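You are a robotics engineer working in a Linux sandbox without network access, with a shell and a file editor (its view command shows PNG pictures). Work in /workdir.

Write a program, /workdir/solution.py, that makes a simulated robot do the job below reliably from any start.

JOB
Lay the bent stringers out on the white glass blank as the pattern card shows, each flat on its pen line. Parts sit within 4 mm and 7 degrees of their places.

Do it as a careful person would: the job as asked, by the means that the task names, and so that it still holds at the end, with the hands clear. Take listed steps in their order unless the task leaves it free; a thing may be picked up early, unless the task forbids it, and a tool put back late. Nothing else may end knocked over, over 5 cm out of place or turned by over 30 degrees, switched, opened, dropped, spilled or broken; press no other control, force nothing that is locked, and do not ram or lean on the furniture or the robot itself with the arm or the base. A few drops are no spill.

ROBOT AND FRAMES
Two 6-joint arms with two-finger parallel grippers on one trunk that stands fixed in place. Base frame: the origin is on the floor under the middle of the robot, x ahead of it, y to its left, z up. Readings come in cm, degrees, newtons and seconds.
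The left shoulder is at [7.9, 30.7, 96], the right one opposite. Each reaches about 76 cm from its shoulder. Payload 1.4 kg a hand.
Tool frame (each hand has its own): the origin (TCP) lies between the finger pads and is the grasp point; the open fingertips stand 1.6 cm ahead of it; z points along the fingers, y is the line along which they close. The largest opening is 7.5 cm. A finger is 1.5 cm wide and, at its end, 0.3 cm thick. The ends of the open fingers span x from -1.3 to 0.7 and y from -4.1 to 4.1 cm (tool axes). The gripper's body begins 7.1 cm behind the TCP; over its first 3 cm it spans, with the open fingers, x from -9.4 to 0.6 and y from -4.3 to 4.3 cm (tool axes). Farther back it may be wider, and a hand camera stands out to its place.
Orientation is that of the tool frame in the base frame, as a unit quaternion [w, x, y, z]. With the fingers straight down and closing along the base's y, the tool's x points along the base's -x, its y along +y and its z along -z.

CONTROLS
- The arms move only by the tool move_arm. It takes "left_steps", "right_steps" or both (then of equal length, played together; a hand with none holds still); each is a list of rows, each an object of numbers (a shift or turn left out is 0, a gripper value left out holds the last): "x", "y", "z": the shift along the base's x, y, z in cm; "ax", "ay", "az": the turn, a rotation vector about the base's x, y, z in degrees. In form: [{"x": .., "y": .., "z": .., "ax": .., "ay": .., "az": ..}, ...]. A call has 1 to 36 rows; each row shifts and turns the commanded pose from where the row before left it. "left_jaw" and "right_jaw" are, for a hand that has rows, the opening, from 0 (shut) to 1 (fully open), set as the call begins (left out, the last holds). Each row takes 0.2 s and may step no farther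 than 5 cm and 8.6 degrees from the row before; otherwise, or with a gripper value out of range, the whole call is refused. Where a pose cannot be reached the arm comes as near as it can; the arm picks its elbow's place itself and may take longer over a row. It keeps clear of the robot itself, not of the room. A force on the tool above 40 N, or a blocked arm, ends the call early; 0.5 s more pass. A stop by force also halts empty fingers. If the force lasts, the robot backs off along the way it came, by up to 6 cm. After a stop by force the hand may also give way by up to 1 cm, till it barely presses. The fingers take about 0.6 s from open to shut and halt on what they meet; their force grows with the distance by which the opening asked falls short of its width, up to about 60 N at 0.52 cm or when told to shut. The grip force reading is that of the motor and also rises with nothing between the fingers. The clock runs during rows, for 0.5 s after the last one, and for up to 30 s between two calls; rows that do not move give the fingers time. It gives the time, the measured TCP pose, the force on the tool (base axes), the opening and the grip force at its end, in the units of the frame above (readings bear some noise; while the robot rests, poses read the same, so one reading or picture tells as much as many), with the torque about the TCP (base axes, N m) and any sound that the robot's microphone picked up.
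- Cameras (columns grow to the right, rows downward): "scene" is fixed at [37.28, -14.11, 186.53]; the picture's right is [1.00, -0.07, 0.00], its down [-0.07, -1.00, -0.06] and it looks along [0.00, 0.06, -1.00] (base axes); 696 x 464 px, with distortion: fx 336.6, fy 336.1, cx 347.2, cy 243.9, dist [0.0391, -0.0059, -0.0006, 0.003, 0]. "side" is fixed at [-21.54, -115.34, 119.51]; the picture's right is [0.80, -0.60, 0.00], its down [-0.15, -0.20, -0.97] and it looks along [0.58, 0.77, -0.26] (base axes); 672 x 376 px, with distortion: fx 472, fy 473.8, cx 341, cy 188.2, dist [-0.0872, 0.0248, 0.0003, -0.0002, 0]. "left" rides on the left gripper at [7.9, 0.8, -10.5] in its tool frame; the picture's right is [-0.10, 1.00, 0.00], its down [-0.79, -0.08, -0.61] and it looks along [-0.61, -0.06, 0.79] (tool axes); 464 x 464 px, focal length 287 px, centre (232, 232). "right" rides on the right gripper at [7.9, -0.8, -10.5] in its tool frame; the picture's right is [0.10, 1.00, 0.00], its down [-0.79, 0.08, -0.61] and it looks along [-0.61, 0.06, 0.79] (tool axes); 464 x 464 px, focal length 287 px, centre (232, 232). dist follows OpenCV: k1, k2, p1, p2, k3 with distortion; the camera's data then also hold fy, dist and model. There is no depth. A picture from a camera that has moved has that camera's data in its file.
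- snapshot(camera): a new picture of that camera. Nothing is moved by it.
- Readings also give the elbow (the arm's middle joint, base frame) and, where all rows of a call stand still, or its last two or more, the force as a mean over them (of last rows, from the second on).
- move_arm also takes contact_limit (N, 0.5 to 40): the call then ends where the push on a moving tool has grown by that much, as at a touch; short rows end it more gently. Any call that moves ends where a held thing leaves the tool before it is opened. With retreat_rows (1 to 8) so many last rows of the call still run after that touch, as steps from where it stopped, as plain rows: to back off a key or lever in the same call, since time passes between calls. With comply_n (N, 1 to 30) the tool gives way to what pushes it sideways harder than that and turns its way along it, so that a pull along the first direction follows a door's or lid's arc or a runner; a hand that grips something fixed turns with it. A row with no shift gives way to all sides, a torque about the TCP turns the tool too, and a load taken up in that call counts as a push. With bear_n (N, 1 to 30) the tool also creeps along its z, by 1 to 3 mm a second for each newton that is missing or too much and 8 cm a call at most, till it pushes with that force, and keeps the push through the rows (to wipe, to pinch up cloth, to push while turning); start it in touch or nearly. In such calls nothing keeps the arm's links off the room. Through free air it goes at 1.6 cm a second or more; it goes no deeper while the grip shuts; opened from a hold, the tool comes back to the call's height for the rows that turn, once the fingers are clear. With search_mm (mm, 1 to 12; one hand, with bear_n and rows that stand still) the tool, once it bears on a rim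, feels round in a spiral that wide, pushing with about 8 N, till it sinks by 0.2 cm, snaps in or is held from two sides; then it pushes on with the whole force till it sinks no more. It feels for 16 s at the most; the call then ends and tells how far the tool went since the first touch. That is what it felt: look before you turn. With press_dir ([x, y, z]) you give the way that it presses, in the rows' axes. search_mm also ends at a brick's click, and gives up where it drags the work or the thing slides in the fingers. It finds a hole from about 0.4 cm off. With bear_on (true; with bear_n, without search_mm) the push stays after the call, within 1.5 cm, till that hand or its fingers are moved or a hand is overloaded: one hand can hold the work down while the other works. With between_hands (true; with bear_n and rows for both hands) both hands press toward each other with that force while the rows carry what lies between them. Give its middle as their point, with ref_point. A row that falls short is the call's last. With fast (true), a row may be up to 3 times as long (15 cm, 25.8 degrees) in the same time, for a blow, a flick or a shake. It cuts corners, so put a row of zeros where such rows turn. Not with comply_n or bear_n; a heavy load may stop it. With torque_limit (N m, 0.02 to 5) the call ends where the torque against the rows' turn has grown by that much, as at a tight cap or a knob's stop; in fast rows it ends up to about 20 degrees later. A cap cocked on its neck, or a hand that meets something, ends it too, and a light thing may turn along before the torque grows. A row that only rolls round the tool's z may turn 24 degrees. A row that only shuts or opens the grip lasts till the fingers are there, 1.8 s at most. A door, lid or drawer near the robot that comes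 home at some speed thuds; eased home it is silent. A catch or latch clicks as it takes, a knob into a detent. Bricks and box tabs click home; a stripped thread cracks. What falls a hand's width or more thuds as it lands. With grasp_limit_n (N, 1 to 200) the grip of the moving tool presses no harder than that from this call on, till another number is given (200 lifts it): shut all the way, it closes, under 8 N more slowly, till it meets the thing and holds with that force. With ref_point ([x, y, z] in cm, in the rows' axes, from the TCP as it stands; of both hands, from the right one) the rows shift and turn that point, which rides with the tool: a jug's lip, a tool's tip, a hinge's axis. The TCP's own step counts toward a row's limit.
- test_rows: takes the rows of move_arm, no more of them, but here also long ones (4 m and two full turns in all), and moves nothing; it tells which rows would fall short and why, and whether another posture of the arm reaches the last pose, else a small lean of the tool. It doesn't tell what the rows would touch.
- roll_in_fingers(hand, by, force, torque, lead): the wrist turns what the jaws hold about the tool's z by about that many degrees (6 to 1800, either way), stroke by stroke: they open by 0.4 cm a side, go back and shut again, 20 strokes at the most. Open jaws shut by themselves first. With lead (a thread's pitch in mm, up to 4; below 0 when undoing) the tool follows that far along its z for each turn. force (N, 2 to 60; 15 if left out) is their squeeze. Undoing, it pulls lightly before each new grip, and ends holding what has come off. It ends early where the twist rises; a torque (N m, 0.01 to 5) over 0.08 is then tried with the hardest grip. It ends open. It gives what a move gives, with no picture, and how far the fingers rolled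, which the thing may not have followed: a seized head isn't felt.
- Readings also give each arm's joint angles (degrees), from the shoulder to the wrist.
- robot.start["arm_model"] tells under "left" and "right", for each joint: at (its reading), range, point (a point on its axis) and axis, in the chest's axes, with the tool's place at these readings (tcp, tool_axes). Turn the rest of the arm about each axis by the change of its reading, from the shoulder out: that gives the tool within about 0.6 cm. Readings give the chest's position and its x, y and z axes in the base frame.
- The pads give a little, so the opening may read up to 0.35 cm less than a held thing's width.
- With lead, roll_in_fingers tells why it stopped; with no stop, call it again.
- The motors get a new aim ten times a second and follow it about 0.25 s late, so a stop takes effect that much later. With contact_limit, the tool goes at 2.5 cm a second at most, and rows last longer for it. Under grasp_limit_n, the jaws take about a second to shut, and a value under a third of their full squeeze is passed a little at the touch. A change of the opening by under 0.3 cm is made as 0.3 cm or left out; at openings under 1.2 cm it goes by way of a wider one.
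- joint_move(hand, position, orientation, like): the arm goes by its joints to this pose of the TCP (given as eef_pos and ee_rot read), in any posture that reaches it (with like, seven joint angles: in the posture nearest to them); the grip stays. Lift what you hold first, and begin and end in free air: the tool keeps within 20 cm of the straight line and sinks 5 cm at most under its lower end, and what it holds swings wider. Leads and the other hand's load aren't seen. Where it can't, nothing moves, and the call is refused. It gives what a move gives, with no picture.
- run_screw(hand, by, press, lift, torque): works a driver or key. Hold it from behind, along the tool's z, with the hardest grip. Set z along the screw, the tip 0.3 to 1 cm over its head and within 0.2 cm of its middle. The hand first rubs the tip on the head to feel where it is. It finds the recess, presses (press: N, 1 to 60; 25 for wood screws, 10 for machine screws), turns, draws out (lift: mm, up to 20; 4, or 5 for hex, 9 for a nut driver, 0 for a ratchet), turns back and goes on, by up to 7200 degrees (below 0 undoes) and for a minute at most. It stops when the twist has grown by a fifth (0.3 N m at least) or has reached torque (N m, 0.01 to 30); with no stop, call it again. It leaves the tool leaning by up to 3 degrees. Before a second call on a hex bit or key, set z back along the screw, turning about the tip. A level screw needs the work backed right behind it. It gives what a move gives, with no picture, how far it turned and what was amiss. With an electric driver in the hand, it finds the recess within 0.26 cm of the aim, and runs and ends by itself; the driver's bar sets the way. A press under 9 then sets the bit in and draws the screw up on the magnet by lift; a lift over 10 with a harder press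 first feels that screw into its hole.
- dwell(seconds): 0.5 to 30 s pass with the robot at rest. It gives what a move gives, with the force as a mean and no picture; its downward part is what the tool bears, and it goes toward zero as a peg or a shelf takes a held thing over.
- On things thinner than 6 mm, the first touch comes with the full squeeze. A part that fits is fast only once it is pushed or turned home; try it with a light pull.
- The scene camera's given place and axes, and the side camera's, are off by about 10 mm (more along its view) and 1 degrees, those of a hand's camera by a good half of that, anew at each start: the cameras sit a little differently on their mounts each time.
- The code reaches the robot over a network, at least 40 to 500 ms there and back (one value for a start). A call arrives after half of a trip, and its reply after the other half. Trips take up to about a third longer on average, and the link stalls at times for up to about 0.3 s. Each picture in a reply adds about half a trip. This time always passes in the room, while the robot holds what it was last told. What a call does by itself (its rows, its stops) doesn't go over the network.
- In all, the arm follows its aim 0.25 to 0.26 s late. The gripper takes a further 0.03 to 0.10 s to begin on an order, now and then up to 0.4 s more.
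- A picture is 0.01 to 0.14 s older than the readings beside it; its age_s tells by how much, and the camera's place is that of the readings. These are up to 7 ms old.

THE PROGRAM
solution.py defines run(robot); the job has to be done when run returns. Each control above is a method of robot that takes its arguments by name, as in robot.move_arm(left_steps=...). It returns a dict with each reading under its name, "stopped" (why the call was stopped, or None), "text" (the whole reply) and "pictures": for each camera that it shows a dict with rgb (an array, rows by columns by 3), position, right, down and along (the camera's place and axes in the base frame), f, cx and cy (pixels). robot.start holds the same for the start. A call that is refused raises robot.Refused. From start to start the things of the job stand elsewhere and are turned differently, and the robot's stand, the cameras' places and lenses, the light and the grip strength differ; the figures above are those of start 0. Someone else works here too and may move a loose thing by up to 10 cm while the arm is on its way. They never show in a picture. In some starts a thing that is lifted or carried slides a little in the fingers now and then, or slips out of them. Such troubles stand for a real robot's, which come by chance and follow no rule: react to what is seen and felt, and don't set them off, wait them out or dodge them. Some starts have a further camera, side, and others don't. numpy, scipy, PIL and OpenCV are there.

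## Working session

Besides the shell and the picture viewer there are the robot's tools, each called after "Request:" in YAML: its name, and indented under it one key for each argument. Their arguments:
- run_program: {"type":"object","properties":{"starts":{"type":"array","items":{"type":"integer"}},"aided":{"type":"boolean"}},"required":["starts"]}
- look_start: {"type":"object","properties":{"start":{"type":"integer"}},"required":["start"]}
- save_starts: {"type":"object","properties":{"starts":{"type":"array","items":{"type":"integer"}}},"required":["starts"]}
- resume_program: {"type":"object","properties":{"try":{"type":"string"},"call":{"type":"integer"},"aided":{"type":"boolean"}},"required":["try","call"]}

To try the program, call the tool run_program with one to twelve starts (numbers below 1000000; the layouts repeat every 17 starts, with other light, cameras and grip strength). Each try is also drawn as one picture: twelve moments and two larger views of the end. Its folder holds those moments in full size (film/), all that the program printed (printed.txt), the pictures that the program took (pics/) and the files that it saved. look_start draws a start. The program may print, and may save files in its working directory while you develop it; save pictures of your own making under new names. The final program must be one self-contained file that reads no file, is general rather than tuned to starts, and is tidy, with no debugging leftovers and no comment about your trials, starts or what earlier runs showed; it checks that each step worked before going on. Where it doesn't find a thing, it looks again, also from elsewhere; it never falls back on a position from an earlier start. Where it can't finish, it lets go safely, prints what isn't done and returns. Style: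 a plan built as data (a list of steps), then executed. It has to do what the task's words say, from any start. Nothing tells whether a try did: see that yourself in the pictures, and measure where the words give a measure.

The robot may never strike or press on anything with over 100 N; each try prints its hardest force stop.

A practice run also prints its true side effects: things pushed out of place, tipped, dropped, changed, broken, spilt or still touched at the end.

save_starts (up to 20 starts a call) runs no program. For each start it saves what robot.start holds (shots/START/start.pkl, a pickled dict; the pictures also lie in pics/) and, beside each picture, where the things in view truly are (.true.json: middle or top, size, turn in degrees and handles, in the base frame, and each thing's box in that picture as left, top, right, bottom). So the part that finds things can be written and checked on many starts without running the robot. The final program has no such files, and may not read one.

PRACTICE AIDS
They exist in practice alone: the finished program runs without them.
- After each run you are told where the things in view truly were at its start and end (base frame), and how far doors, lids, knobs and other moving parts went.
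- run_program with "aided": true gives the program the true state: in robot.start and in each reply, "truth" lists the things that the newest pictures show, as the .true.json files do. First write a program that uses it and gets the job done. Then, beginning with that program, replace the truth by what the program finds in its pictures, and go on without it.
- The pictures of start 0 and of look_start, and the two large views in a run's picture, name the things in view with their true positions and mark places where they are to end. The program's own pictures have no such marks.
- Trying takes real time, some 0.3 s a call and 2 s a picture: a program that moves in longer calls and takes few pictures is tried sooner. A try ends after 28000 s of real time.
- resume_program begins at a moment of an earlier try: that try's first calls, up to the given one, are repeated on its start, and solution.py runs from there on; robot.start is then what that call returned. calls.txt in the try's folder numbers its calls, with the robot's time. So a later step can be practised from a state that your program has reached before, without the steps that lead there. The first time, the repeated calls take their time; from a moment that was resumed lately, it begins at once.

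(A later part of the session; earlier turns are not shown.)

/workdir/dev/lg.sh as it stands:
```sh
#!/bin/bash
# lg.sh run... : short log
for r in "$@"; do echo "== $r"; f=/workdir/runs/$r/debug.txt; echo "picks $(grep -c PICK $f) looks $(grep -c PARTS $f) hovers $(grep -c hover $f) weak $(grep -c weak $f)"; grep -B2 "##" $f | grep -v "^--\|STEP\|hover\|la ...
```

Request:
run_program:
  starts: [34,35,36,37,43,49]

```text
start 34: the program ran to its end; ended at 1208 s after 653 calls; force stops 0; side effects: none; picture: runs/026_start34/film.png
truly, at the start (base frame, cm): white glass blank middle [46.6, -11.2, 74.5], turned 168.0 degrees; long corner stringer middle [40.3, 14.1, 75.8], turned 152.0 degrees; long corner stringer middle [36.9, 15.8, 75.3], turned 2.0 degrees; long corner stringer middle [65.5, 16.4, 74.1], turned -91.0 degrees; long corner stringer middle [54.9, 21.6, 75.8], turned -40.0 degrees; hook stringer middle [41.8, 8.9, 75.8], turned -85.0 degrees; hook stringer middle [49.7, 9.5, 75.8], turned -85.0 degrees; short corner stringer middle [53.4, -39.0, 75.9], turned 149.0 degrees; short corner stringer middle [50.1, -46.2, 75.1], turned -160.0 degrees; short corner stringer middle [52.3, -46.4, 75.6], turned -117.0 degrees; short corner stringer middle [56.8, -40.2, 75.8], turned -62.0 degrees; square loop stringer middle [53.8, -22.9, 74.9], turned 54.0 degrees; square loop stringer middle [49.1, -37.6, 75.8], turned 134.0 degrees; zigzag stringer middle [49.4, -50.0, 75.8], turned -107.0 degrees; zigzag stringer middle [53.9, -51.4, 75.8], turned -107.0 degrees; matchbox middle [43.0, 55.0, 74.9], turned -20.0 degrees
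truly, at the end (base frame, cm): white glass blank middle [46.6, -11.2, 74.5], turned 168.0 degrees; long corner stringer middle [41.0, -2.9, 74.9], turned 78.0 degrees; long corner stringer middle [51.9, -19.5, 74.9], turned -102.0 degrees; long corner stringer middle [38.3, -16.8, 74.9], turned 169.0 degrees; long corner stringer middle [55.1, -5.8, 74.9], turned -12.0 degrees; hook stringer middle [45.7, -11.9, 74.9], turned -102.0 degrees; hook stringer middle [49.7, 9.5, 75.8], turned -85.0 degrees; short corner stringer middle [36.7, -17.6, 74.9], turned 166.0 degrees; short corner stringer middle [56.4, -4.9, 74.9], turned -12.0 degrees; short corner stringer middle [52.9, -21.0, 74.9], turned -102.0 degrees; short corner stringer middle [40.4, -1.5, 74.9], turned 78.0 degrees; square loop stringer middle [48.3, -3.4, 74.9], turned 78.0 degrees; square loop stringer middle [45.0, -19.0, 74.9], turned -102.0 degrees; zigzag stringer middle [39.6, -9.7, 74.9], turned 168.0 degrees; zigzag stringer middle [53.7, -12.8, 74.9], turned -12.0 degrees; yellow pane middle [34.0, 67.5, 80.2], turned -180.0 degrees
Trouble: the arm stopped: stopped in row 2 (right hand): the held thing left the tool; the commanded pose is now the measured one
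Not done: a orange line has no stringer on it

start 35: the program ran to its end; ended at 1172 s after 612 calls; force stops 0; side effects: none; picture: runs/026_start35/film.png
truly, at the start (base frame, cm): white glass blank middle [45.6, -1.1, 74.6], turned 5.0 degrees; long corner stringer middle [53.3, 31.8, 75.4], turned 53.0 degrees; long corner stringer middle [57.1, 12.5, 74.3], turned -3.0 degrees; long corner stringer middle [51.5, 25.9, 75.6], turned 28.0 degrees; long corner stringer middle [56.1, 36.4, 75.8], turned -36.0 degrees; hook stringer middle [43.8, 22.8, 75.8], turned -81.0 degrees; hook stringer middle [51.7, 24.0, 75.8], turned -81.0 degrees; short corner stringer middle [50.1, -43.4, 74.1], turned -171.0 degrees; short corner stringer middle [53.7, -22.9, 75.8], turned -55.0 degrees; square loop stringer middle [59.4, -5.1, 74.6], turned 48.0 degrees; square loop stringer middle [49.6, -19.9, 75.8], turned 86.0 degrees; zigzag stringer middle [47.5, -33.6, 75.8], turned -100.0 degrees; zigzag stringer middle [52.2, -34.4, 75.8], turned -100.0 degrees; ribbed cooling slab middle [48.5, 30.5, 74.8], turned -81.0 degrees; matchbox middle [43.0, 70.0, 74.9], turned -20.0 degrees; ribbed cooling slab middle [44.9, -28.1, 74.8], turned -100.0 degrees
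truly, at the end (base frame, cm): white glass blank middle [37.7, -24.8, 76.0], turned 3.0 degrees; long corner stringer middle [44.3, -17.6, 76.4], turned 3.0 degrees; long corner stringer middle [45.1, -31.3, 76.4], turned -87.0 degrees; long corner stringer middle [30.5, -18.1, 76.4], turned 93.0 degrees; long corner stringer middle [31.0, -32.0, 76.4], turned -177.0 degrees; hook stringer middle [37.0, -25.7, 76.4], turned -87.0 degrees; hook stringer middle [38.5, -23.9, 76.4], turned 93.0 degrees; short corner stringer middle [30.0, -33.6, 76.4], turned -177.0 degrees; short corner stringer middle [45.5, -16.1, 76.4], turned 4.0 degrees; short corner stringer middle [29.1, -16.9, 76.4], turned 93.0 degrees; short corner stringer middle [46.3, -32.5, 76.4], turned -86.0 degrees; square loop stringer middle [37.4, -16.6, 76.4], turned 93.0 degrees; square loop stringer middle [38.1, -32.8, 76.4], turned -87.0 degrees; zigzag stringer middle [30.6, -25.3, 76.4], turned -177.0 degrees; zigzag stringer middle [44.9, -24.4, 76.4], turned 3.0 degrees; short candle middle [15.5, -74.0, 77.9], turned -90.0 degrees
Trouble: the left arm cannot get to its pose
Trouble: the left arm cannot get to its pose
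Trouble: the left arm cannot get to its pose
Not done: put the blank back

start 36: the program ran to its end; ended at 3035 s after 1325 calls; force stops 0; side effects: none; picture: runs/026_start36/film.png
truly, at the start (base frame, cm): white glass blank middle [49.2, 0.0, 74.6], turned -5.0 degrees; long corner stringer middle [56.7, 32.3, 75.8], turned 177.0 degrees; long corner stringer middle [53.4, 39.4, 75.0], turned 134.0 degrees; long corner stringer middle [59.0, 30.4, 75.8], turned -52.0 degrees; hook stringer middle [43.6, 20.6, 75.8], turned -97.0 degrees; hook stringer middle [51.6, 19.6, 75.8], turned -97.0 degrees; short corner stringer middle [35.6, -24.1, 75.1], turned 6.0 degrees; short corner stringer middle [41.4, -32.2, 75.4], turned -92.0 degrees; short corner stringer middle [54.5, -27.3, 75.8], turned -55.0 degrees; square loop stringer middle [53.4, -15.2, 74.3], turned -157.0 degrees; square loop stringer middle [57.4, -14.8, 74.4], turned -176.0 degrees; zigzag stringer middle [48.4, -38.0, 75.8], turned -100.0 degrees; zigzag stringer middle [53.1, -38.8, 75.8], turned -100.0 degrees; matchbox middle [43.0, 65.0, 74.9], turned -20.0 degrees; ribbed cooling slab middle [45.8, -32.5, 74.8], turned -100.0 degrees; ribbed cooling slab middle [50.2, 26.8, 74.8], turned -97.0 degrees
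truly, at the end (base frame, cm): white glass blank middle [41.8, -24.2, 76.0], turned -7.0 degrees; long corner stringer middle [47.8, -32.1, 76.4], turned -99.0 degrees; long corner stringer middle [33.8, -30.1, 76.4], turned 173.0 degrees; long corner stringer middle [35.6, -16.4, 76.4], turned 82.0 degrees; long corner stringer middle [49.9, -18.2, 76.4], turned -8.0 degrees; hook stringer middle [42.8, -23.4, 76.4], turned 83.0 degrees; hook stringer middle [40.8, -25.0, 76.4], turned -98.0 degrees; short corner stringer middle [51.0, -17.1, 76.4], turned -7.0 degrees; short corner stringer middle [48.8, -33.4, 76.4], turned -96.0 degrees; short corner stringer middle [32.6, -31.3, 76.4], turned 173.0 degrees; short corner stringer middle [34.8, -15.3, 76.4], turned 83.0 degrees; square loop stringer middle [42.8, -16.2, 76.4], turned 82.0 degrees; square loop stringer middle [40.7, -32.3, 76.4], turned -98.0 degrees; zigzag stringer middle [34.7, -23.1, 76.4], turned 172.0 degrees; zigzag stringer middle [48.9, -25.1, 76.4], turned -7.0 degrees; ribbed cooling slab middle [45.8, -32.5, 74.8], turned -100.0 degrees
Trouble: the arm fell short of its pose
Trouble: the arm fell short of its pose
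Trouble: the blank is not where it was
Trouble: the arm fell short of its pose
Trouble: the fingers do not hold the black stringer; they are 0.00 cm apart
Trouble: the black stringer is not where it was
Trouble: the fingers do not hold the black stringer; they are 0.00 cm apart
Trouble: the fingers do not hold the black stringer; they are 0.00 cm apart
Trouble: the black stringer is not where it was
Trouble: the fingers do not hold the black stringer; they are 0.00 cm apart
Trouble: the arm stopped: stopped in row 4 (left hand): the arm was blocked (hand on something outside); the commanded pose is now the measured one
Trouble: the arm fell short of its pose
Trouble: the arm fell short of its pose
Trouble: the arm fell short of its pose
Trouble: the left arm cannot get to its pose
Trouble: the left arm cannot get to its pose
Trouble: the left arm cannot get to its pose
Not done: put the blank back

start 37: the program ran to its end; ended at 791 s after 481 calls; force stops 0; side effects: none; picture: runs/026_start37/film.png
truly, at the start (base frame, cm): white glass blank middle [43.5, -12.5, 74.5], turned -90.0 degrees; long corner stringer middle [48.4, 15.4, 74.8], turned 38.0 degrees; long corner stringer middle [40.9, 13.2, 76.0], turned 99.0 degrees; long corner stringer middle [45.1, -15.6, 74.9], turned -150.0 degrees; long corner stringer middle [49.5, 20.0, 75.8], turned -49.0 degrees; hook stringer middle [34.6, 9.4, 75.8], turned -94.0 degrees; hook stringer middle [42.6, 8.8, 75.8], turned -94.0 degrees; short corner stringer middle [33.6, -6.6, 74.9], turned 113.0 degrees; short corner stringer middle [49.9, -10.9, 75.0], turned -71.0 degrees; short corner stringer middle [37.3, -15.7, 74.9], turned 76.0 degrees; short corner stringer middle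 [49.6, -32.9, 75.8], turned -41.0 degrees; square loop stringer middle [49.6, -12.0, 74.9], turned 136.0 degrees; square loop stringer middle [40.6, -18.7, 74.9], turned -168.0 degrees; zigzag stringer middle [46.3, -44.8, 75.8], turned -86.0 degrees; zigzag stringer middle [51.0, -44.4, 75.8], turned -86.0 degrees; matchbox middle [38.0, 55.0, 74.9], turned -20.0 degrees
truly, at the end (base frame, cm): white glass blank middle [43.5, -12.5, 74.5], turned -90.0 degrees; long corner stringer middle [50.4, -5.5, 74.9], turned 0.0 degrees; long corner stringer middle [36.4, -5.7, 74.9], turned 90.0 degrees; long corner stringer middle [50.5, -19.4, 74.9], turned -90.0 degrees; long corner stringer middle [36.5, -19.6, 74.9], turned 179.0 degrees; hook stringer middle [42.6, -11.7, 74.9], turned -180.0 degrees; hook stringer middle [44.3, -13.2, 74.9], turned 0.0 degrees; short corner stringer middle [35.4, -4.4, 74.9], turned 90.0 degrees; short corner stringer middle [51.7, -4.2, 74.9], turned 0.0 degrees; short corner stringer middle [35.4, -20.6, 74.9], turned -180.0 degrees; short corner stringer middle [51.6, -20.9, 74.9], turned -90.0 degrees; square loop stringer middle [51.6, -12.5, 74.9], turned 0.0 degrees; square loop stringer middle [35.4, -12.4, 74.9], turned 180.0 degrees; zigzag stringer middle [43.5, -19.7, 74.9], turned -90.0 degrees; zigzag stringer middle [43.6, -5.3, 74.9], turned 90.0 degrees; yellow pane middle [29.0, 67.5, 80.2], turned -180.0 degrees

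start 43: the program ran to its end; ended at 2028 s after 998 calls; force stops 2, the hardest at 40 N; side effects: none; picture: runs/026_start43/film.png
truly, at the start (base frame, cm): white glass blank middle [38.9, -17.0, 74.6], turned 1.0 degrees; long corner stringer middle [55.8, 21.1, 74.9], turned -33.0 degrees; long corner stringer middle [45.9, -15.8, 75.1], turned -74.0 degrees; long corner stringer middle [50.6, 18.5, 75.8], turned -56.0 degrees; hook stringer middle [34.4, 10.0, 75.8], turned -101.0 degrees; hook stringer middle [42.3, 8.4, 75.8], turned -101.0 degrees; short corner stringer middle [51.9, -15.1, 74.3], turned 60.0 degrees; short corner stringer middle [52.7, -12.4, 74.3], turned 5.0 degrees; short corner stringer middle [47.0, -3.7, 74.3], turned 26.0 degrees; short corner stringer middle [53.0, -36.7, 75.8], turned -43.0 degrees; square loop stringer middle [33.5, -32.6, 74.6], turned -149.0 degrees; square loop stringer middle [41.8, -31.3, 74.8], turned 127.0 degrees; zigzag stringer middle [49.1, -48.4, 75.8], turned -88.0 degrees; zigzag stringer middle [53.9, -48.3, 75.8], turned -88.0 degrees; matchbox middle [38.0, 55.0, 74.9], turned -20.0 degrees; ribbed cooling slab middle [45.5, -43.5, 74.8], turned -88.0 degrees
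truly, at the end (base frame, cm): white glass blank middle [38.8, -17.0, 74.5], turned 1.0 degrees; long corner stringer middle [46.0, -23.8, 74.9], turned -89.0 degrees; long corner stringer middle [45.7, -9.9, 74.9], turned 91.0 degrees; long corner stringer middle [31.7, -10.3, 74.9], turned 91.0 degrees; long corner stringer middle [32.0, -24.4, 74.9], turned -178.0 degrees; hook stringer middle [39.6, -16.2, 74.9], turned 92.0 degrees; hook stringer middle [38.2, -18.0, 74.9], turned -88.0 degrees; short corner stringer middle [30.9, -25.6, 74.9], turned -178.0 degrees; short corner stringer middle [47.4, -25.0, 74.9], turned 3.0 degrees; short corner stringer middle [30.5, -9.1, 74.9], turned 91.0 degrees; short corner stringer middle [46.8, -8.7, 74.9], turned 2.0 degrees; square loop stringer middle [39.0, -25.1, 74.9], turned -88.0 degrees; square loop stringer middle [38.6, -9.0, 74.9], turned 91.0 degrees; zigzag stringer middle [46.0, -16.9, 74.9], turned 2.0 degrees; zigzag stringer middle [31.5, -17.2, 74.9], turned -178.0 degrees; matchbox middle [38.0, 55.0, 74.9], turned -20.0 degrees
Trouble: the black stringer is not where it was
Trouble: the arm stopped: stopped in row 4 (left hand): the force on the tool passed its limit at 40 N (the readings are from after the stop); the commanded pose is now the measured one
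Trouble: the arm stopped: stopped in row 1 (right hand): the force on the tool passed its limit at 40 N (the readings are from after the stop); the commanded pose is now the measured one

start 49: the program ran to its end; ended at 782 s after 430 calls; force stops 0; side effects: none; picture: runs/026_start49/film.png
truly, at the start (base frame, cm): white glass blank middle [28.6, -16.6, 74.5], turned -92.0 degrees; long corner stringer middle [43.2, -9.8, 74.8], turned 27.0 degrees; long corner stringer middle [26.8, -22.1, 74.9], turned -105.0 degrees; long corner stringer middle [38.4, 21.3, 75.8], turned -33.0 degrees; hook stringer middle [27.1, 6.9, 75.8], turned -78.0 degrees; hook stringer middle [34.9, 8.6, 75.8], turned -78.0 degrees; short corner stringer middle [23.8, -59.1, 75.1], turned -131.0 degrees; short corner stringer middle [20.8, -39.4, 74.1], turned -96.0 degrees; short corner stringer middle [44.7, -53.6, 74.1], turned 175.0 degrees; short corner stringer middle [38.9, -44.7, 75.8], turned -50.0 degrees; square loop stringer middle [32.8, -22.6, 74.9], turned -175.0 degrees; square loop stringer middle [41.6, -49.0, 75.4], turned -14.0 degrees; zigzag stringer middle [33.8, -55.9, 75.8], turned -95.0 degrees; zigzag stringer middle [38.6, -56.3, 75.8], turned -95.0 degrees; ribbed cooling slab middle [30.7, -50.7, 74.8], turned -95.0 degrees; ribbed cooling slab middle [31.3, 14.9, 74.8], turned -78.0 degrees
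truly, at the end (base frame, cm): white glass blank middle [28.6, -16.6, 74.5], turned -92.0 degrees; long corner stringer middle [35.3, -23.9, 74.9], turned -92.0 degrees; long corner stringer middle [35.7, -9.8, 74.9], turned -2.0 degrees; long corner stringer middle [21.4, -23.5, 74.9], turned 179.0 degrees; long corner stringer middle [21.8, -9.3, 74.9], turned 88.0 degrees; hook stringer middle [27.9, -15.7, 74.9], turned 179.0 degrees; hook stringer middle [29.4, -17.5, 74.9], turned -2.0 degrees; short corner stringer middle [20.2, -24.5, 74.9], turned 178.0 degrees; short corner stringer middle [37.0, -8.6, 74.9], turned -2.0 degrees; short corner stringer middle [36.6, -25.0, 74.9], turned -92.0 degrees; short corner stringer middle [20.6, -8.3, 74.9], turned 89.0 degrees; square loop stringer middle [20.5, -16.3, 74.9], turned 178.0 degrees; square loop stringer middle [36.6, -16.8, 74.9], turned -2.0 degrees; zigzag stringer middle [28.7, -9.3, 74.9], turned 89.0 degrees; zigzag stringer middle [28.4, -23.7, 74.9], turned -92.0 degrees; matchbox middle [28.0, 50.0, 74.9], turned -20.0 degrees
```

```bash
cd /workdir/dev && ./lg.sh 026_start34 026_start35 026_start36 026_start43 026_start37 026_start49; grep -n "orange\|ora\[" ../runs/026_start34/debug.txt | cut -c1-600
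```

```text
== 026_start34
picks 16 looks 6 hovers 43 weak 0
[386]   shut w 0.19 off [-0.15  0.14 -0.06] F [-7.  2.  1.]
[394] ## arm stopped: stopped in row 2 (right hand): the held thing left the tool; the commanded pose is now the measured one
[653] END 13 [ 46.56 -11.21  74.85]
[653] ## Not done: a orange line has no stringer on it
[2] STEP find the blank and the slabs
[529] CHECK 13 0:0.21/0 1:0.06/0 2:0.19/0 3:0.10/0 4:0.17/1 5:0.17/2 6:0.09/0 7:0.09/0 8:0.06/0 9:0.09/0 10:0.08/0 11:0.20/0 13:0.06/0
[653] END 13 [ 46.56 -11.21  74.85] t=1029
== 026_start35
picks 15 looks 5 hovers 50 weak 1
[589] short left [31.77 -4.43 86.72] [ 36.84 -15.17  83.  ]
[590] short left [31.84 -4.45 86.75] [ 36.84 -15.17  83.  ]
[590] ## left arm cannot get to its pose
[592] short left [30.55 -3.76 87.84] [ 36.84 -15.17  83.  ]
[593] short left [30.62 -3.82 87.85] [ 36.84 -15.17  83.  ]
[593] ## left arm cannot get to its pose
[595] short left [30.64 -4.16 87.14] [ 36.84 -15.17  83.  ]
[596] short left [30.66 -4.23 87.26] [ 36.84 -15.17  83.  ]
[596] ## left arm cannot get to its pose
[596] ## Not done: put the blank back
[2] STEP find the blank and the slabs
[515] find blank [ 37.8  -25.13  76.3 ] 0.6091264093440548
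[588] short left [ 38.6  -12.51  83.91] [ 36.84 -15.17  83.  ]
[589] short left [31.77 -4.43 86.72] [ 36.84 -15.17  83.  ]
[590] short left [31.84 -4.45 86.75] [ 36.84 -15.17  83.  ]
[591] short left [31.84 -4.45 86.75] [ 36.84 -15.17  83.  ]
[592] short left [30.55 -3.76 87.84] [ 36.84 -15.17  83.  ]
[593] short left [30.62 -3.82 87.85] [ 36.84 -15.17  83.  ]
[594] short left [30.62 -3.82 87.84] [ 36.84 -15.17  83.  ]
[595] short left [30.64 -4.16 87.14] [ 36.84 -15.17  83.  ]
[596] short left [30.66 -4.23 87.26] [ 36.84 -15.17  83.  ]
[610] CHECK 14 0:0.16/0 1:0.08/0 2:0.13/1 3:0.13/0 4:0.23/1 5:0.07/0 6:0.19/0 7:0.17/1 8:0.15/0 9:0.05/0 10:0.08/0 11:0.11/0 12:0.08/0 13:0.06/0
[612] END 14 [ 37.66 -24.89  76.41] t=1186
== 026_start36
picks 30 looks 53 hovers 65 weak 10
[148]    weak blank [28 80]/[28 81] slack 1 mv 1.3
[149] ## arm fell short of its pose
[152] ## arm fell short of its pose
[185]    weak blank [12 26]/[25 51] slack 3 mv 0.0
[185] ## blank is not where it was
[188] ## arm fell short of its pose
[503] PICK v102 black [59.5 34.8 75. ] ->None left cost 11.6 open 1.7 pr False z [ 0.27  0.06 -0.96] share 0.80 moved 0.15 1.8
[509]   shut w 0.00 off [ 0.03 -0.25  0.29] F [ 1. -1.  1.]
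[509] ##  black 0.00 cm apart
[539] PARTS 16 6 
[542] PICK v117 black [57.4 -9.8 74.3] ->None right cost 12.8 open 1.7 pr False z [ 0.49 -0.05 -0.87] share 0.00 moved 0.19 1.9
[542] ## black stringer is not where it was
[572] PICK v132 black [57.5 -9.9 74.6] ->None right cost 11.7 open 1.7 pr False z [ 0.36  0.21 -0.91] share 0.16 moved 0.17 1.0
[578]   shut w 0.00 off [-0.06 -0.    0.12] F [-6. -0.  2.]
[578] ##  black 0.00 cm apart
[611] PICK v147 black [59.5 34.7 75. ] ->None left cost 10.6 open 1.7 pr False z [ 0.34 -0.04 -0.94] share 0.80 moved 0.31 1.0
[619]   shut w 0.00 off [-0.07 -0.06  0.01] F [ 1. -0.  0.]
[619] ##  black 0.00 cm apart
[717] PARTS 15 6 bla[58.8 20.3 77. ]0.17
[720] PICK v196 black [57.4 -9.8 74.2] ->None right cost 12.6 open 1.7 pr False z [ 0.52 -0.05 -0.85] share 0.01 moved 0.17 2.9
[720] ## black stringer is not where it was
[874] PICK v255 black [57.8 20.1 75.4] ->None left cost 11.2 open 1.7 pr False z [ 0.26 -0.03 -0.97] share 0.74 moved 0.07 0.7
[883]   shut w 0.00 off [-0.22 -0.13  0.09] F [-2.  0.  1.]
[883] ##  black 0.00 cm apart
[1045] ## arm stopped: stopped in row 4 (left hand): the arm was blocked (hand on something outside); the commanded pose is now the measured
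[1100] ## arm fell short of its pose
[1103] ## arm fell short of its pose
[1143] ## arm fell short of its pose
[1302] short left [ 39.58 -11.9   84.53] [ 42.17 -14.48  82.98]
[1303] short left [ 39.88 -11.7   87.54] [ 42.17 -14.48  82.98]
[1303] ## left arm cannot get to its pose
[1305] short left [ 40.17 -11.41  83.64] [ 42.17 -14.48  82.98]
[1306] short left [ 40.2  -11.28  87.96] [ 42.17 -14.48  82.98]
[1306] ## left arm cannot get to its pose
[1308] short left [ 40.61 -11.88  83.3 ] [ 42.17 -14.48  82.98]
[1309] short left [ 40.19 -11.48  87.61] [ 42.17 -14.48  82.98]
[1309] ## left arm cannot get to its pose
[1309] ## Not done: put the blank back
[2] STEP find the blank and the slabs
[149] ## Trouble: the arm fell short of its pose
[152] ## Trouble: the arm fell short of its pose
[188] ## Trouble: the arm fell short of its pose
[1061] find blank [48.87 -1.38 74.8 ] 0.8780507638595745
[1100] ## Trouble: the arm fell short of its pose
[1103] ## Trouble: the arm fell short of its pose
[1143] ## Trouble: the arm fell short of its pose
[1241] find blank [ 41.84 -24.3   76.3 ] 0.6606045000732109
[1301] short left [45.77 -7.99 83.84] [ 42.17 -14.48  82.98]
[1302] short left [ 39.58 -11.9   84.53] [ 42.17 -14.48  82.98]
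[1303] short left [ 39.88 -11.7   87.54] [ 42.17 -14.48  82.98]
[1304] short left [ 39.92 -11.84  87.53] [ 42.17 -14.48  82.98]
[1305] short left [ 40.17 -11.41  83.64] [ 42.17 -14.48  82.98]
[1306] short left [ 40.2  -11.28  87.96] [ 42.17 -14.48  82.98]
[1307] short left [ 40.19 -11.34  87.98] [ 42.17 -14.48  82.98]
[1308] short left [ 40.61 -11.88  83.3 ] [ 42.17 -14.48  82.98]
[1309] short left [ 40.19 -11.48  87.61] [ 42.17 -14.48  82.98]
[1323] CHECK 14 0:0.17/0 1:0.04/0 2:0.20/0 3:0.26/1 4:0.23/0 5:0.09/0 6:0.09/1 7:0.15/1 8:0.11/0 9:0.15/0 10:0.14/1 11:0.14/0 12:0.08/0 13:0.10/1
[1325] END 14 [ 41.69 -24.23  76.45] t=2639
== 026_start43
picks 33 looks 12 hovers 76 weak 5
[295] PICK v44 black [ 53.2 -34.   74.9] ->4 right cost 4.9 open 1.7 pr False z [ 0.  0. -1.] share 0.49 moved 0.54 1.8
[295] ## black stringer is not where it was
[546] ## arm stopped: stopped in row 4 (left hand): 
[763] PICK v154 blue [ 46.5 -16.5  75. ] ->13 right cost 0.7 open 1.7 pr True z [ 0.1  -0.13 -0.99] share 0.97 moved 0.06 0.2
[768] ## arm stopped: stopped in row 1 (right hand): 
[2] STEP find the blank and the slabs
[404] find blank [39.07  9.45 76.3 ] 0.6971799071170501
[562] find blank [ 38.08 -11.56  74.8 ] 0.8793372072243031
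[601] find blank [ 39.07 -16.8   74.8 ] 0.8886888188458985
[614] CHECK 0 
[996] CHECK 14 0:0.09/0 1:0.09/0 2:0.11/0 3:0.05/0 4:0.20/0 5:0.16/1 6:0.05/0 7:0.13/1 8:0.12/0 9:0.13/1 10:0.13/0 11:0.05/0 12:0.08/0 13:0.08/1
[998] END 14 [ 38.72 -17.06  74.96] t=2266
== 026_start37
picks 17 looks 4 hovers 42 weak 0
[2] STEP find the blank and the slabs
[446] CHECK 13 0:0.10/0 1:0.15/0 2:0.10/0 3:0.15/1 4:0.18/0 5:0.11/0 6:0.14/1 7:0.13/0 8:0.02/1 10:0.06/0 11:0.08/0 12:0.17/0 13:0.04/0
[479] CHECK 14 0:0.09/0 1:0.16/0 2:0.09/0 3:0.14/0 4:0.18/0 5:0.12/0 6:0.15/1 7:0.11/0 8:0.04/1 9:0.06/0 10:0.08/0 11:0.08/0 12:0.16/0 13:0.03/0
[481] END 14 [ 43.42 -12.51  74.85] t=802
== 026_start49
picks 17 looks 3 hovers 34 weak 0
[2] STEP find the blank and the slabs
[351] short left [18.96 17.68 80.91] [19.12 17.68 80.94]
[428] CHECK 14 0:0.10/0 1:0.13/0 2:0.06/0 3:0.05/0 4:0.09/0 5:0.09/0 6:0.11/0 7:0.07/1 8:0.08/0 9:0.24/1 10:0.10/0 11:0.06/0 12:0.10/0 13:0.11/0
[430] END 14 [ 28.47 -16.56  74.9 ] t=695
4:[64] PARTS 14 30 bla[64.3 17.5 74. ]1.00 bla[53.3 21.4 75.8]1.00 bla[41.8 14.6 75.8]1.00 bla[35.9 14.7 75. ]0.94 gre[ 49.  -37.6  75.8]1.00 gre[ 53.7 -22.8  74.9]1.00 red[ 51.8 -45.5  75.5]1.00 red[ 55.8 -39.9  75.8]1.00 blu[ 53.6 -51.4  75.9]1.00 red[ 50.4 -45.3  75.2]0.99 ora[49.2 10.5 75.8]1.00 ora[41.2  9.8 75.9]1.00 blu[ 49.  -49.9  75.9]0.96 red[ 54.3 -38.8  76. ]0.87
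16:[113] PICK v8 orange [41.3  9.9 75.8] ->9 right cost 1.1 open 1.7 pr False z [-0.03  0.35 -0.94] share 0.97 moved 0.03 0.9 t=254
21:[134] PICK v12 orange [ 45.3 -11.   75. ] ->9 right cost 0.2 open 1.7 pr True z [-0. -0. -1.] share 0.97 moved 0.00 0.1 t=277
118:[653] ## Not done: a orange line has no stringer on it
```

View /workdir/runs/026_start34/film.png

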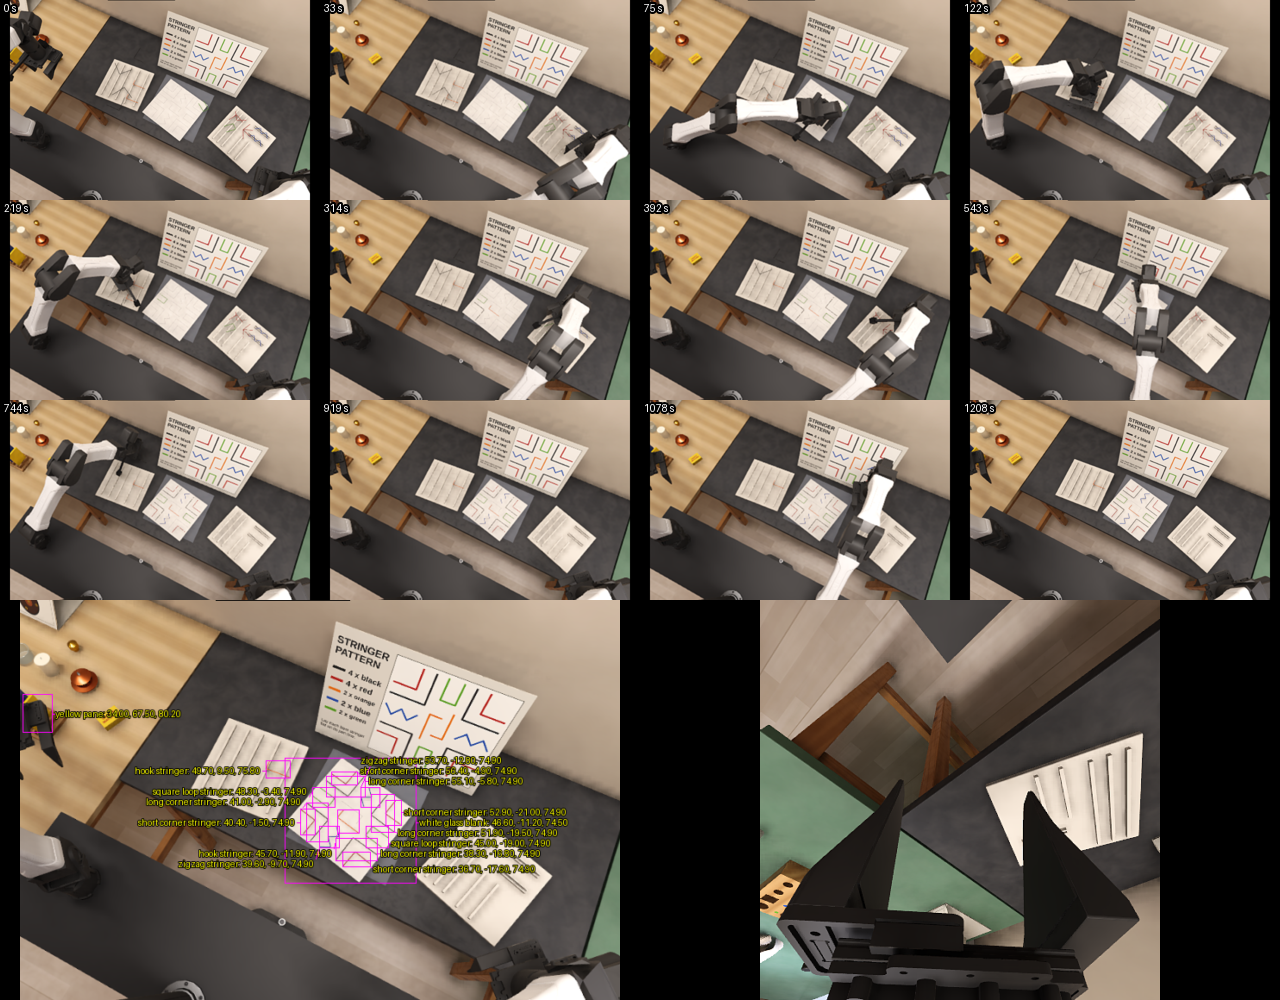

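```bash
cd /workdir/dev && cat devlib.py t41.py | head -80; sed -n 14,30p ../runs/026_start34/debug.txt | cut -c1-200; grep -n -A12 "^\[386\]" ../runs/026_start34/debug.txt | cut -c1-200
```

```text
from lib import *; from common import save; import pickle,time,sys,glob,warnings
warnings.simplefilter('ignore')
np.set_printoptions(precision=2,suppress=True,linewidth=170)
def topv(v,T,half,ppc,z):
    g=(np.arange(int(2*half*ppc))+.5)/ppc-half; X,Y=np.meshgrid(g,-g)
    uv=v.project(apply(T,np.stack([X,Y,X*0+z],-1))); im=sample(v.rgb.astype(np.float32),uv); im[sample(v.hidden,uv,1,True)>0]=np.nan; return im
def survey_world(L):
    mounts={h:inv(read_pose(L['start'],h))@View(L['start']['pictures'][h]).T for h in SIDE}
    W=World(mounts); l,b,r=L['layout']
    W.put('blank',blank_at(planar(b[0],b[1],b[2]-np.pi/2,74.85),pen=False))
    for n,q in (('left',l),('right',r)): W.put(n,slab_at(planar(q[0],q[1],q[2]-np.pi/2,75)))
    V=[hand_view(e['pic'],e['h'],e['w'],mounts[e['h']]) for e in L['views']]
    build_world(W,V)
    return W,V
def draw_lines(im,v,lines,col,k=1,dots=False):
    for line in lines:
        P=along_lines([line],0.25,0)[0]; ok=(P-v.T[:3,3])@v.T[:3,2]>2
        for u,w in (v.project(P[ok])+.5)*k-.5:
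            if 0<=u<im.shape[1] and 0<=w<im.shape[0]: im[int(round(w))%im.shape[0],int(round(u))%im.shape[1]]=col
def bright(rgb):
    return (255*np.clip(rgb/np.percentile(rgb,99.5),0,1)**0.7).astype(np.uint8)
def sheet(ims,n,path='/tmp/a.png'):
    ims=list(ims)+[ims[0]*0]*(-len(ims)%n)
    save(path,np.vstack([np.hstack(ims[i:i+n]) for i in range(0,len(ims),n)]))
def world_of(run):
    import os
    p='/tmp/w_'+os.path.basename(run)+'.pkl'
    L=pickle.load(open(run+'/log.pkl','rb'))
    if not os.path.exists(p): pickle.dump(survey_world(L),open(p,'wb'))
    return (*pickle.load(open(p,'rb')),L)
NAMES={'long corner stringer':'black','short corner stringer':'red','hook stringer':'orange','square loop stringer':'green','zigzag stringer':'blue'}
def runs_all(): return sorted(glob.glob('../runs/00[89]_start*')+glob.glob('../runs/010_start*'),key=lambda r:int(r.split('start')[1]))
def truths(L):
    th={}
    for T in L['truth']:
        for t in (T if isinstance(T,list) else T['things']): th[(t['name'],tuple(t['centre']))]=t
    return list(th.values())
def bbox_centre(p):
    return apply(p.T,(p.shape.max(0)+p.shape.min(0))/2)
def pic_of(run,n):
    import json
    f=glob.glob(f'{run}/pics/{n:03d}_*.json')[0]; d=json.load(open(f)); d['rgb']=cv2.imread(f[:-4]+'png')[...,::-1].copy(); return f.split('_')[-1][:-5],d
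from devlib import *
from multiprocessing import Pool
def job(run):
    cv2.setNumThreads(1)
    W,V,L=world_of(run); R=Relief(W); parts,st=pickle.load(open('/tmp/p_'+run.split('/')[-1]+'.pkl','rb'))
    B=W.pose('blank'); s=run.split('start')[1]+':'; t=time.time()
    for p in parts:
        others=[q for q in parts if q is not p]; G=Grasps(p,others,R,[])
        row=[]
        for kind,line in PATTERN:
            if kind==p.kind:
                m=G.best(ways_to_lie(p,apply(B,line+(0,0,ROD))),[]); row.append('-' if m is None else f"{m.cost:.1f}")
        s+=f" {p.kind[:3]}[{'/'.join(row)}]"
    return s+f" t={time.time()-t:.1f}"
if __name__=='__main__':
    with Pool(2) as p:
        for s in p.imap(job,runs_all()): print(s,flush=True)
[105]   hover v6 share 0.97 off [-0.09  0.05 -0.1 ] ang 0.2 grip [0.52 2.25 1.08] n [-0.34 -0.   -0.94] F [-4.  4.  2.] sl 1 [50 87]/[52 93]
[110]   laid v7 share 0.98 [0.24 0.46] 2
[113] PICK v8 orange [41.3  9.9 75.8] ->9 right cost 1.1 open 1.7 pr False z [-0.03  0.35 -0.94] share 0.97 moved 0.03 0.9 t=254
[118]   shut w 0.19 off [-0.13 -0.06  0.09] F [1. 1. 2.]
[122]   hover v9 share 0.95 off [-0.03 -0.04  2.28] ang 1.6 grip [ 0.17 -0.77  1.23] n [-0.32  0.01 -0.95] F [-0. -0.  2.] sl 1 [ 51 195]/[ 51 197]
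[127]   hover v10 share 0.95 off [-0.08 -0.09 -0.16] ang 1.0 grip [ 0.17 -0.78  1.25] n [-0.31 -0.01 -0.95] F [ 5.  2. -1.] sl 1 [ 44 168]/[ 44 171]
[132]   laid v11 share 0.97 [0.26 0.89] 2
[134] PICK v12 orange [ 45.3 -11.   75. ] ->9 right cost 0.2 open 1.7 pr True z [-0. -0. -1.] share 0.97 moved 0.00 0.1 t=277
[139]   shut w 0.19 off [0.16 0.24 0.1 ] F [0. 2. 5.]
[143]   hover v13 share 0.94 off [-0.13 -0.03  2.43] ang 2.4 grip [-0.08 -0.8   1.48] n [ 0.01  0.03 -1.  ] F [-2. -1.  2.] sl 1 [ 50 200]/[ 52 200]
[148]   hover v14 share 0.95 off [-0.16 -0.03 -0.16] ang 2.5 grip [-0.08 -0.78  1.43] n [-0.01  0.08 -1.  ] F [ 4.  2. -1.] sl 1 [ 36 184]/[ 37 186]
[151]   hover v15 share 0.95 off [0.06 0.07 0.07] ang 1.1 grip [-0.03 -0.77  1.42] n [-0.    0.09 -1.  ] F [-6. -2.  1.] sl 1 [ 37 183]/[ 37 184]
[156]   laid v16 share 0.97 [0.09 0.19] 3
[158] PICK v17 green [ 49.1 -37.7  75.8] ->11 right cost 1.4 open 1.2 pr False z [ 0.11 -0.11 -0.99] share 0.98 moved 0.05 0.8 t=304
[164]   shut w 0.19 off [-0.12  0.28  0.05] F [ 5. -0.  5.]
[168]   hover v18 share 0.97 off [-0.19 -0.3   2.44] ang 4.7 grip [ 0.38 -1.35  1.36] n [ 0.14 -0.08  0.99] F [-1. -0.  2.] sl 1 [ 55 176]/[ 56 185]
[173]   hover v19 share 0.97 off [ 0.07  0.09 -0.14] ang 1.0 grip [ 0.37 -1.35  1.34] n [ 0.15 -0.09  0.98] F [2. 2. 0.] sl 1 [ 44 136]/[ 45 145]
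82:[386]   shut w 0.19 off [-0.15  0.14 -0.06] F [-7.  2.  1.]
83-[390]   hover v63 share 0.94 off [-0.1   0.22  2.42] ang 2.9 grip [-1.28 -1.44  1.76] n [0.13 0.01 0.99] F [-0. -0.  2.] sl 1 [39 45]/[39 46]
84-[394] ## Trouble: the arm stopped: stopped in row 2 (right hand): the held thing left the tool; the commanded pose is now the measured one
85-[404] PARTS 14 4 red[ 37.5 -17.   75. ]1.00
86-[406] PICK v68 red [ 55.7 -39.9  75.8] ->3 right cost 1.7 open 1.2 pr True z [ 0.08 -0.15 -0.99] share 0.97 moved 0.00 0.2 t=687
87-[411]   shut w 0.19 off [ 0.04 -0.32  0.05] F [-8.  2.  4.]
88-[415]   hover v69 share 0.96 off [-0.02 -0.27  2.34] ang 1.1 grip [2.05 1.48 1.16] n [-0.18 -0.01 -0.98] F [0. 0. 2.] sl 1 [34 15]/[34 16]
89-[420]   hover v70 share 0.96 off [ 0.09  0.05 -0.07] ang 0.2 grip [2.06 1.48 1.16] n [-0.18 -0.01 -0.98] F [-2. -2.  1.] sl 1 [33  5]/[34  5]
90-[425]   laid v71 share 0.97 [0.09 0.1 ] 12
91-[428] PICK v72 black [64.4 17.6 74. ] ->4 left cost 4.8 open 1.7 pr True z [ 0.64 -0.01 -0.77] share 0.92 moved 0.10 1.3 t=717
92-[433]   shut w 0.19 off [-0.31 -0.23  0.35] F [-3.  1.  7.]
93-[437]   hover v73 share 0.96 off [ 0.18 -0.07  1.97] ang 2.7 grip [ 0.24 -2.24  1.73] n [-0.66  0.01 -0.75] F [0. 1. 1.] sl 1 [29 31]/[29 31]
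94-[442]   hover v74 share 0.97 off [-0.   -0.26 -0.04] ang 1.3 grip [ 0.23 -2.24  1.69] n [-0.66  0.03 -0.75] F [ 0. -0.  0.] sl 1 [28  4]/[28  4]
```

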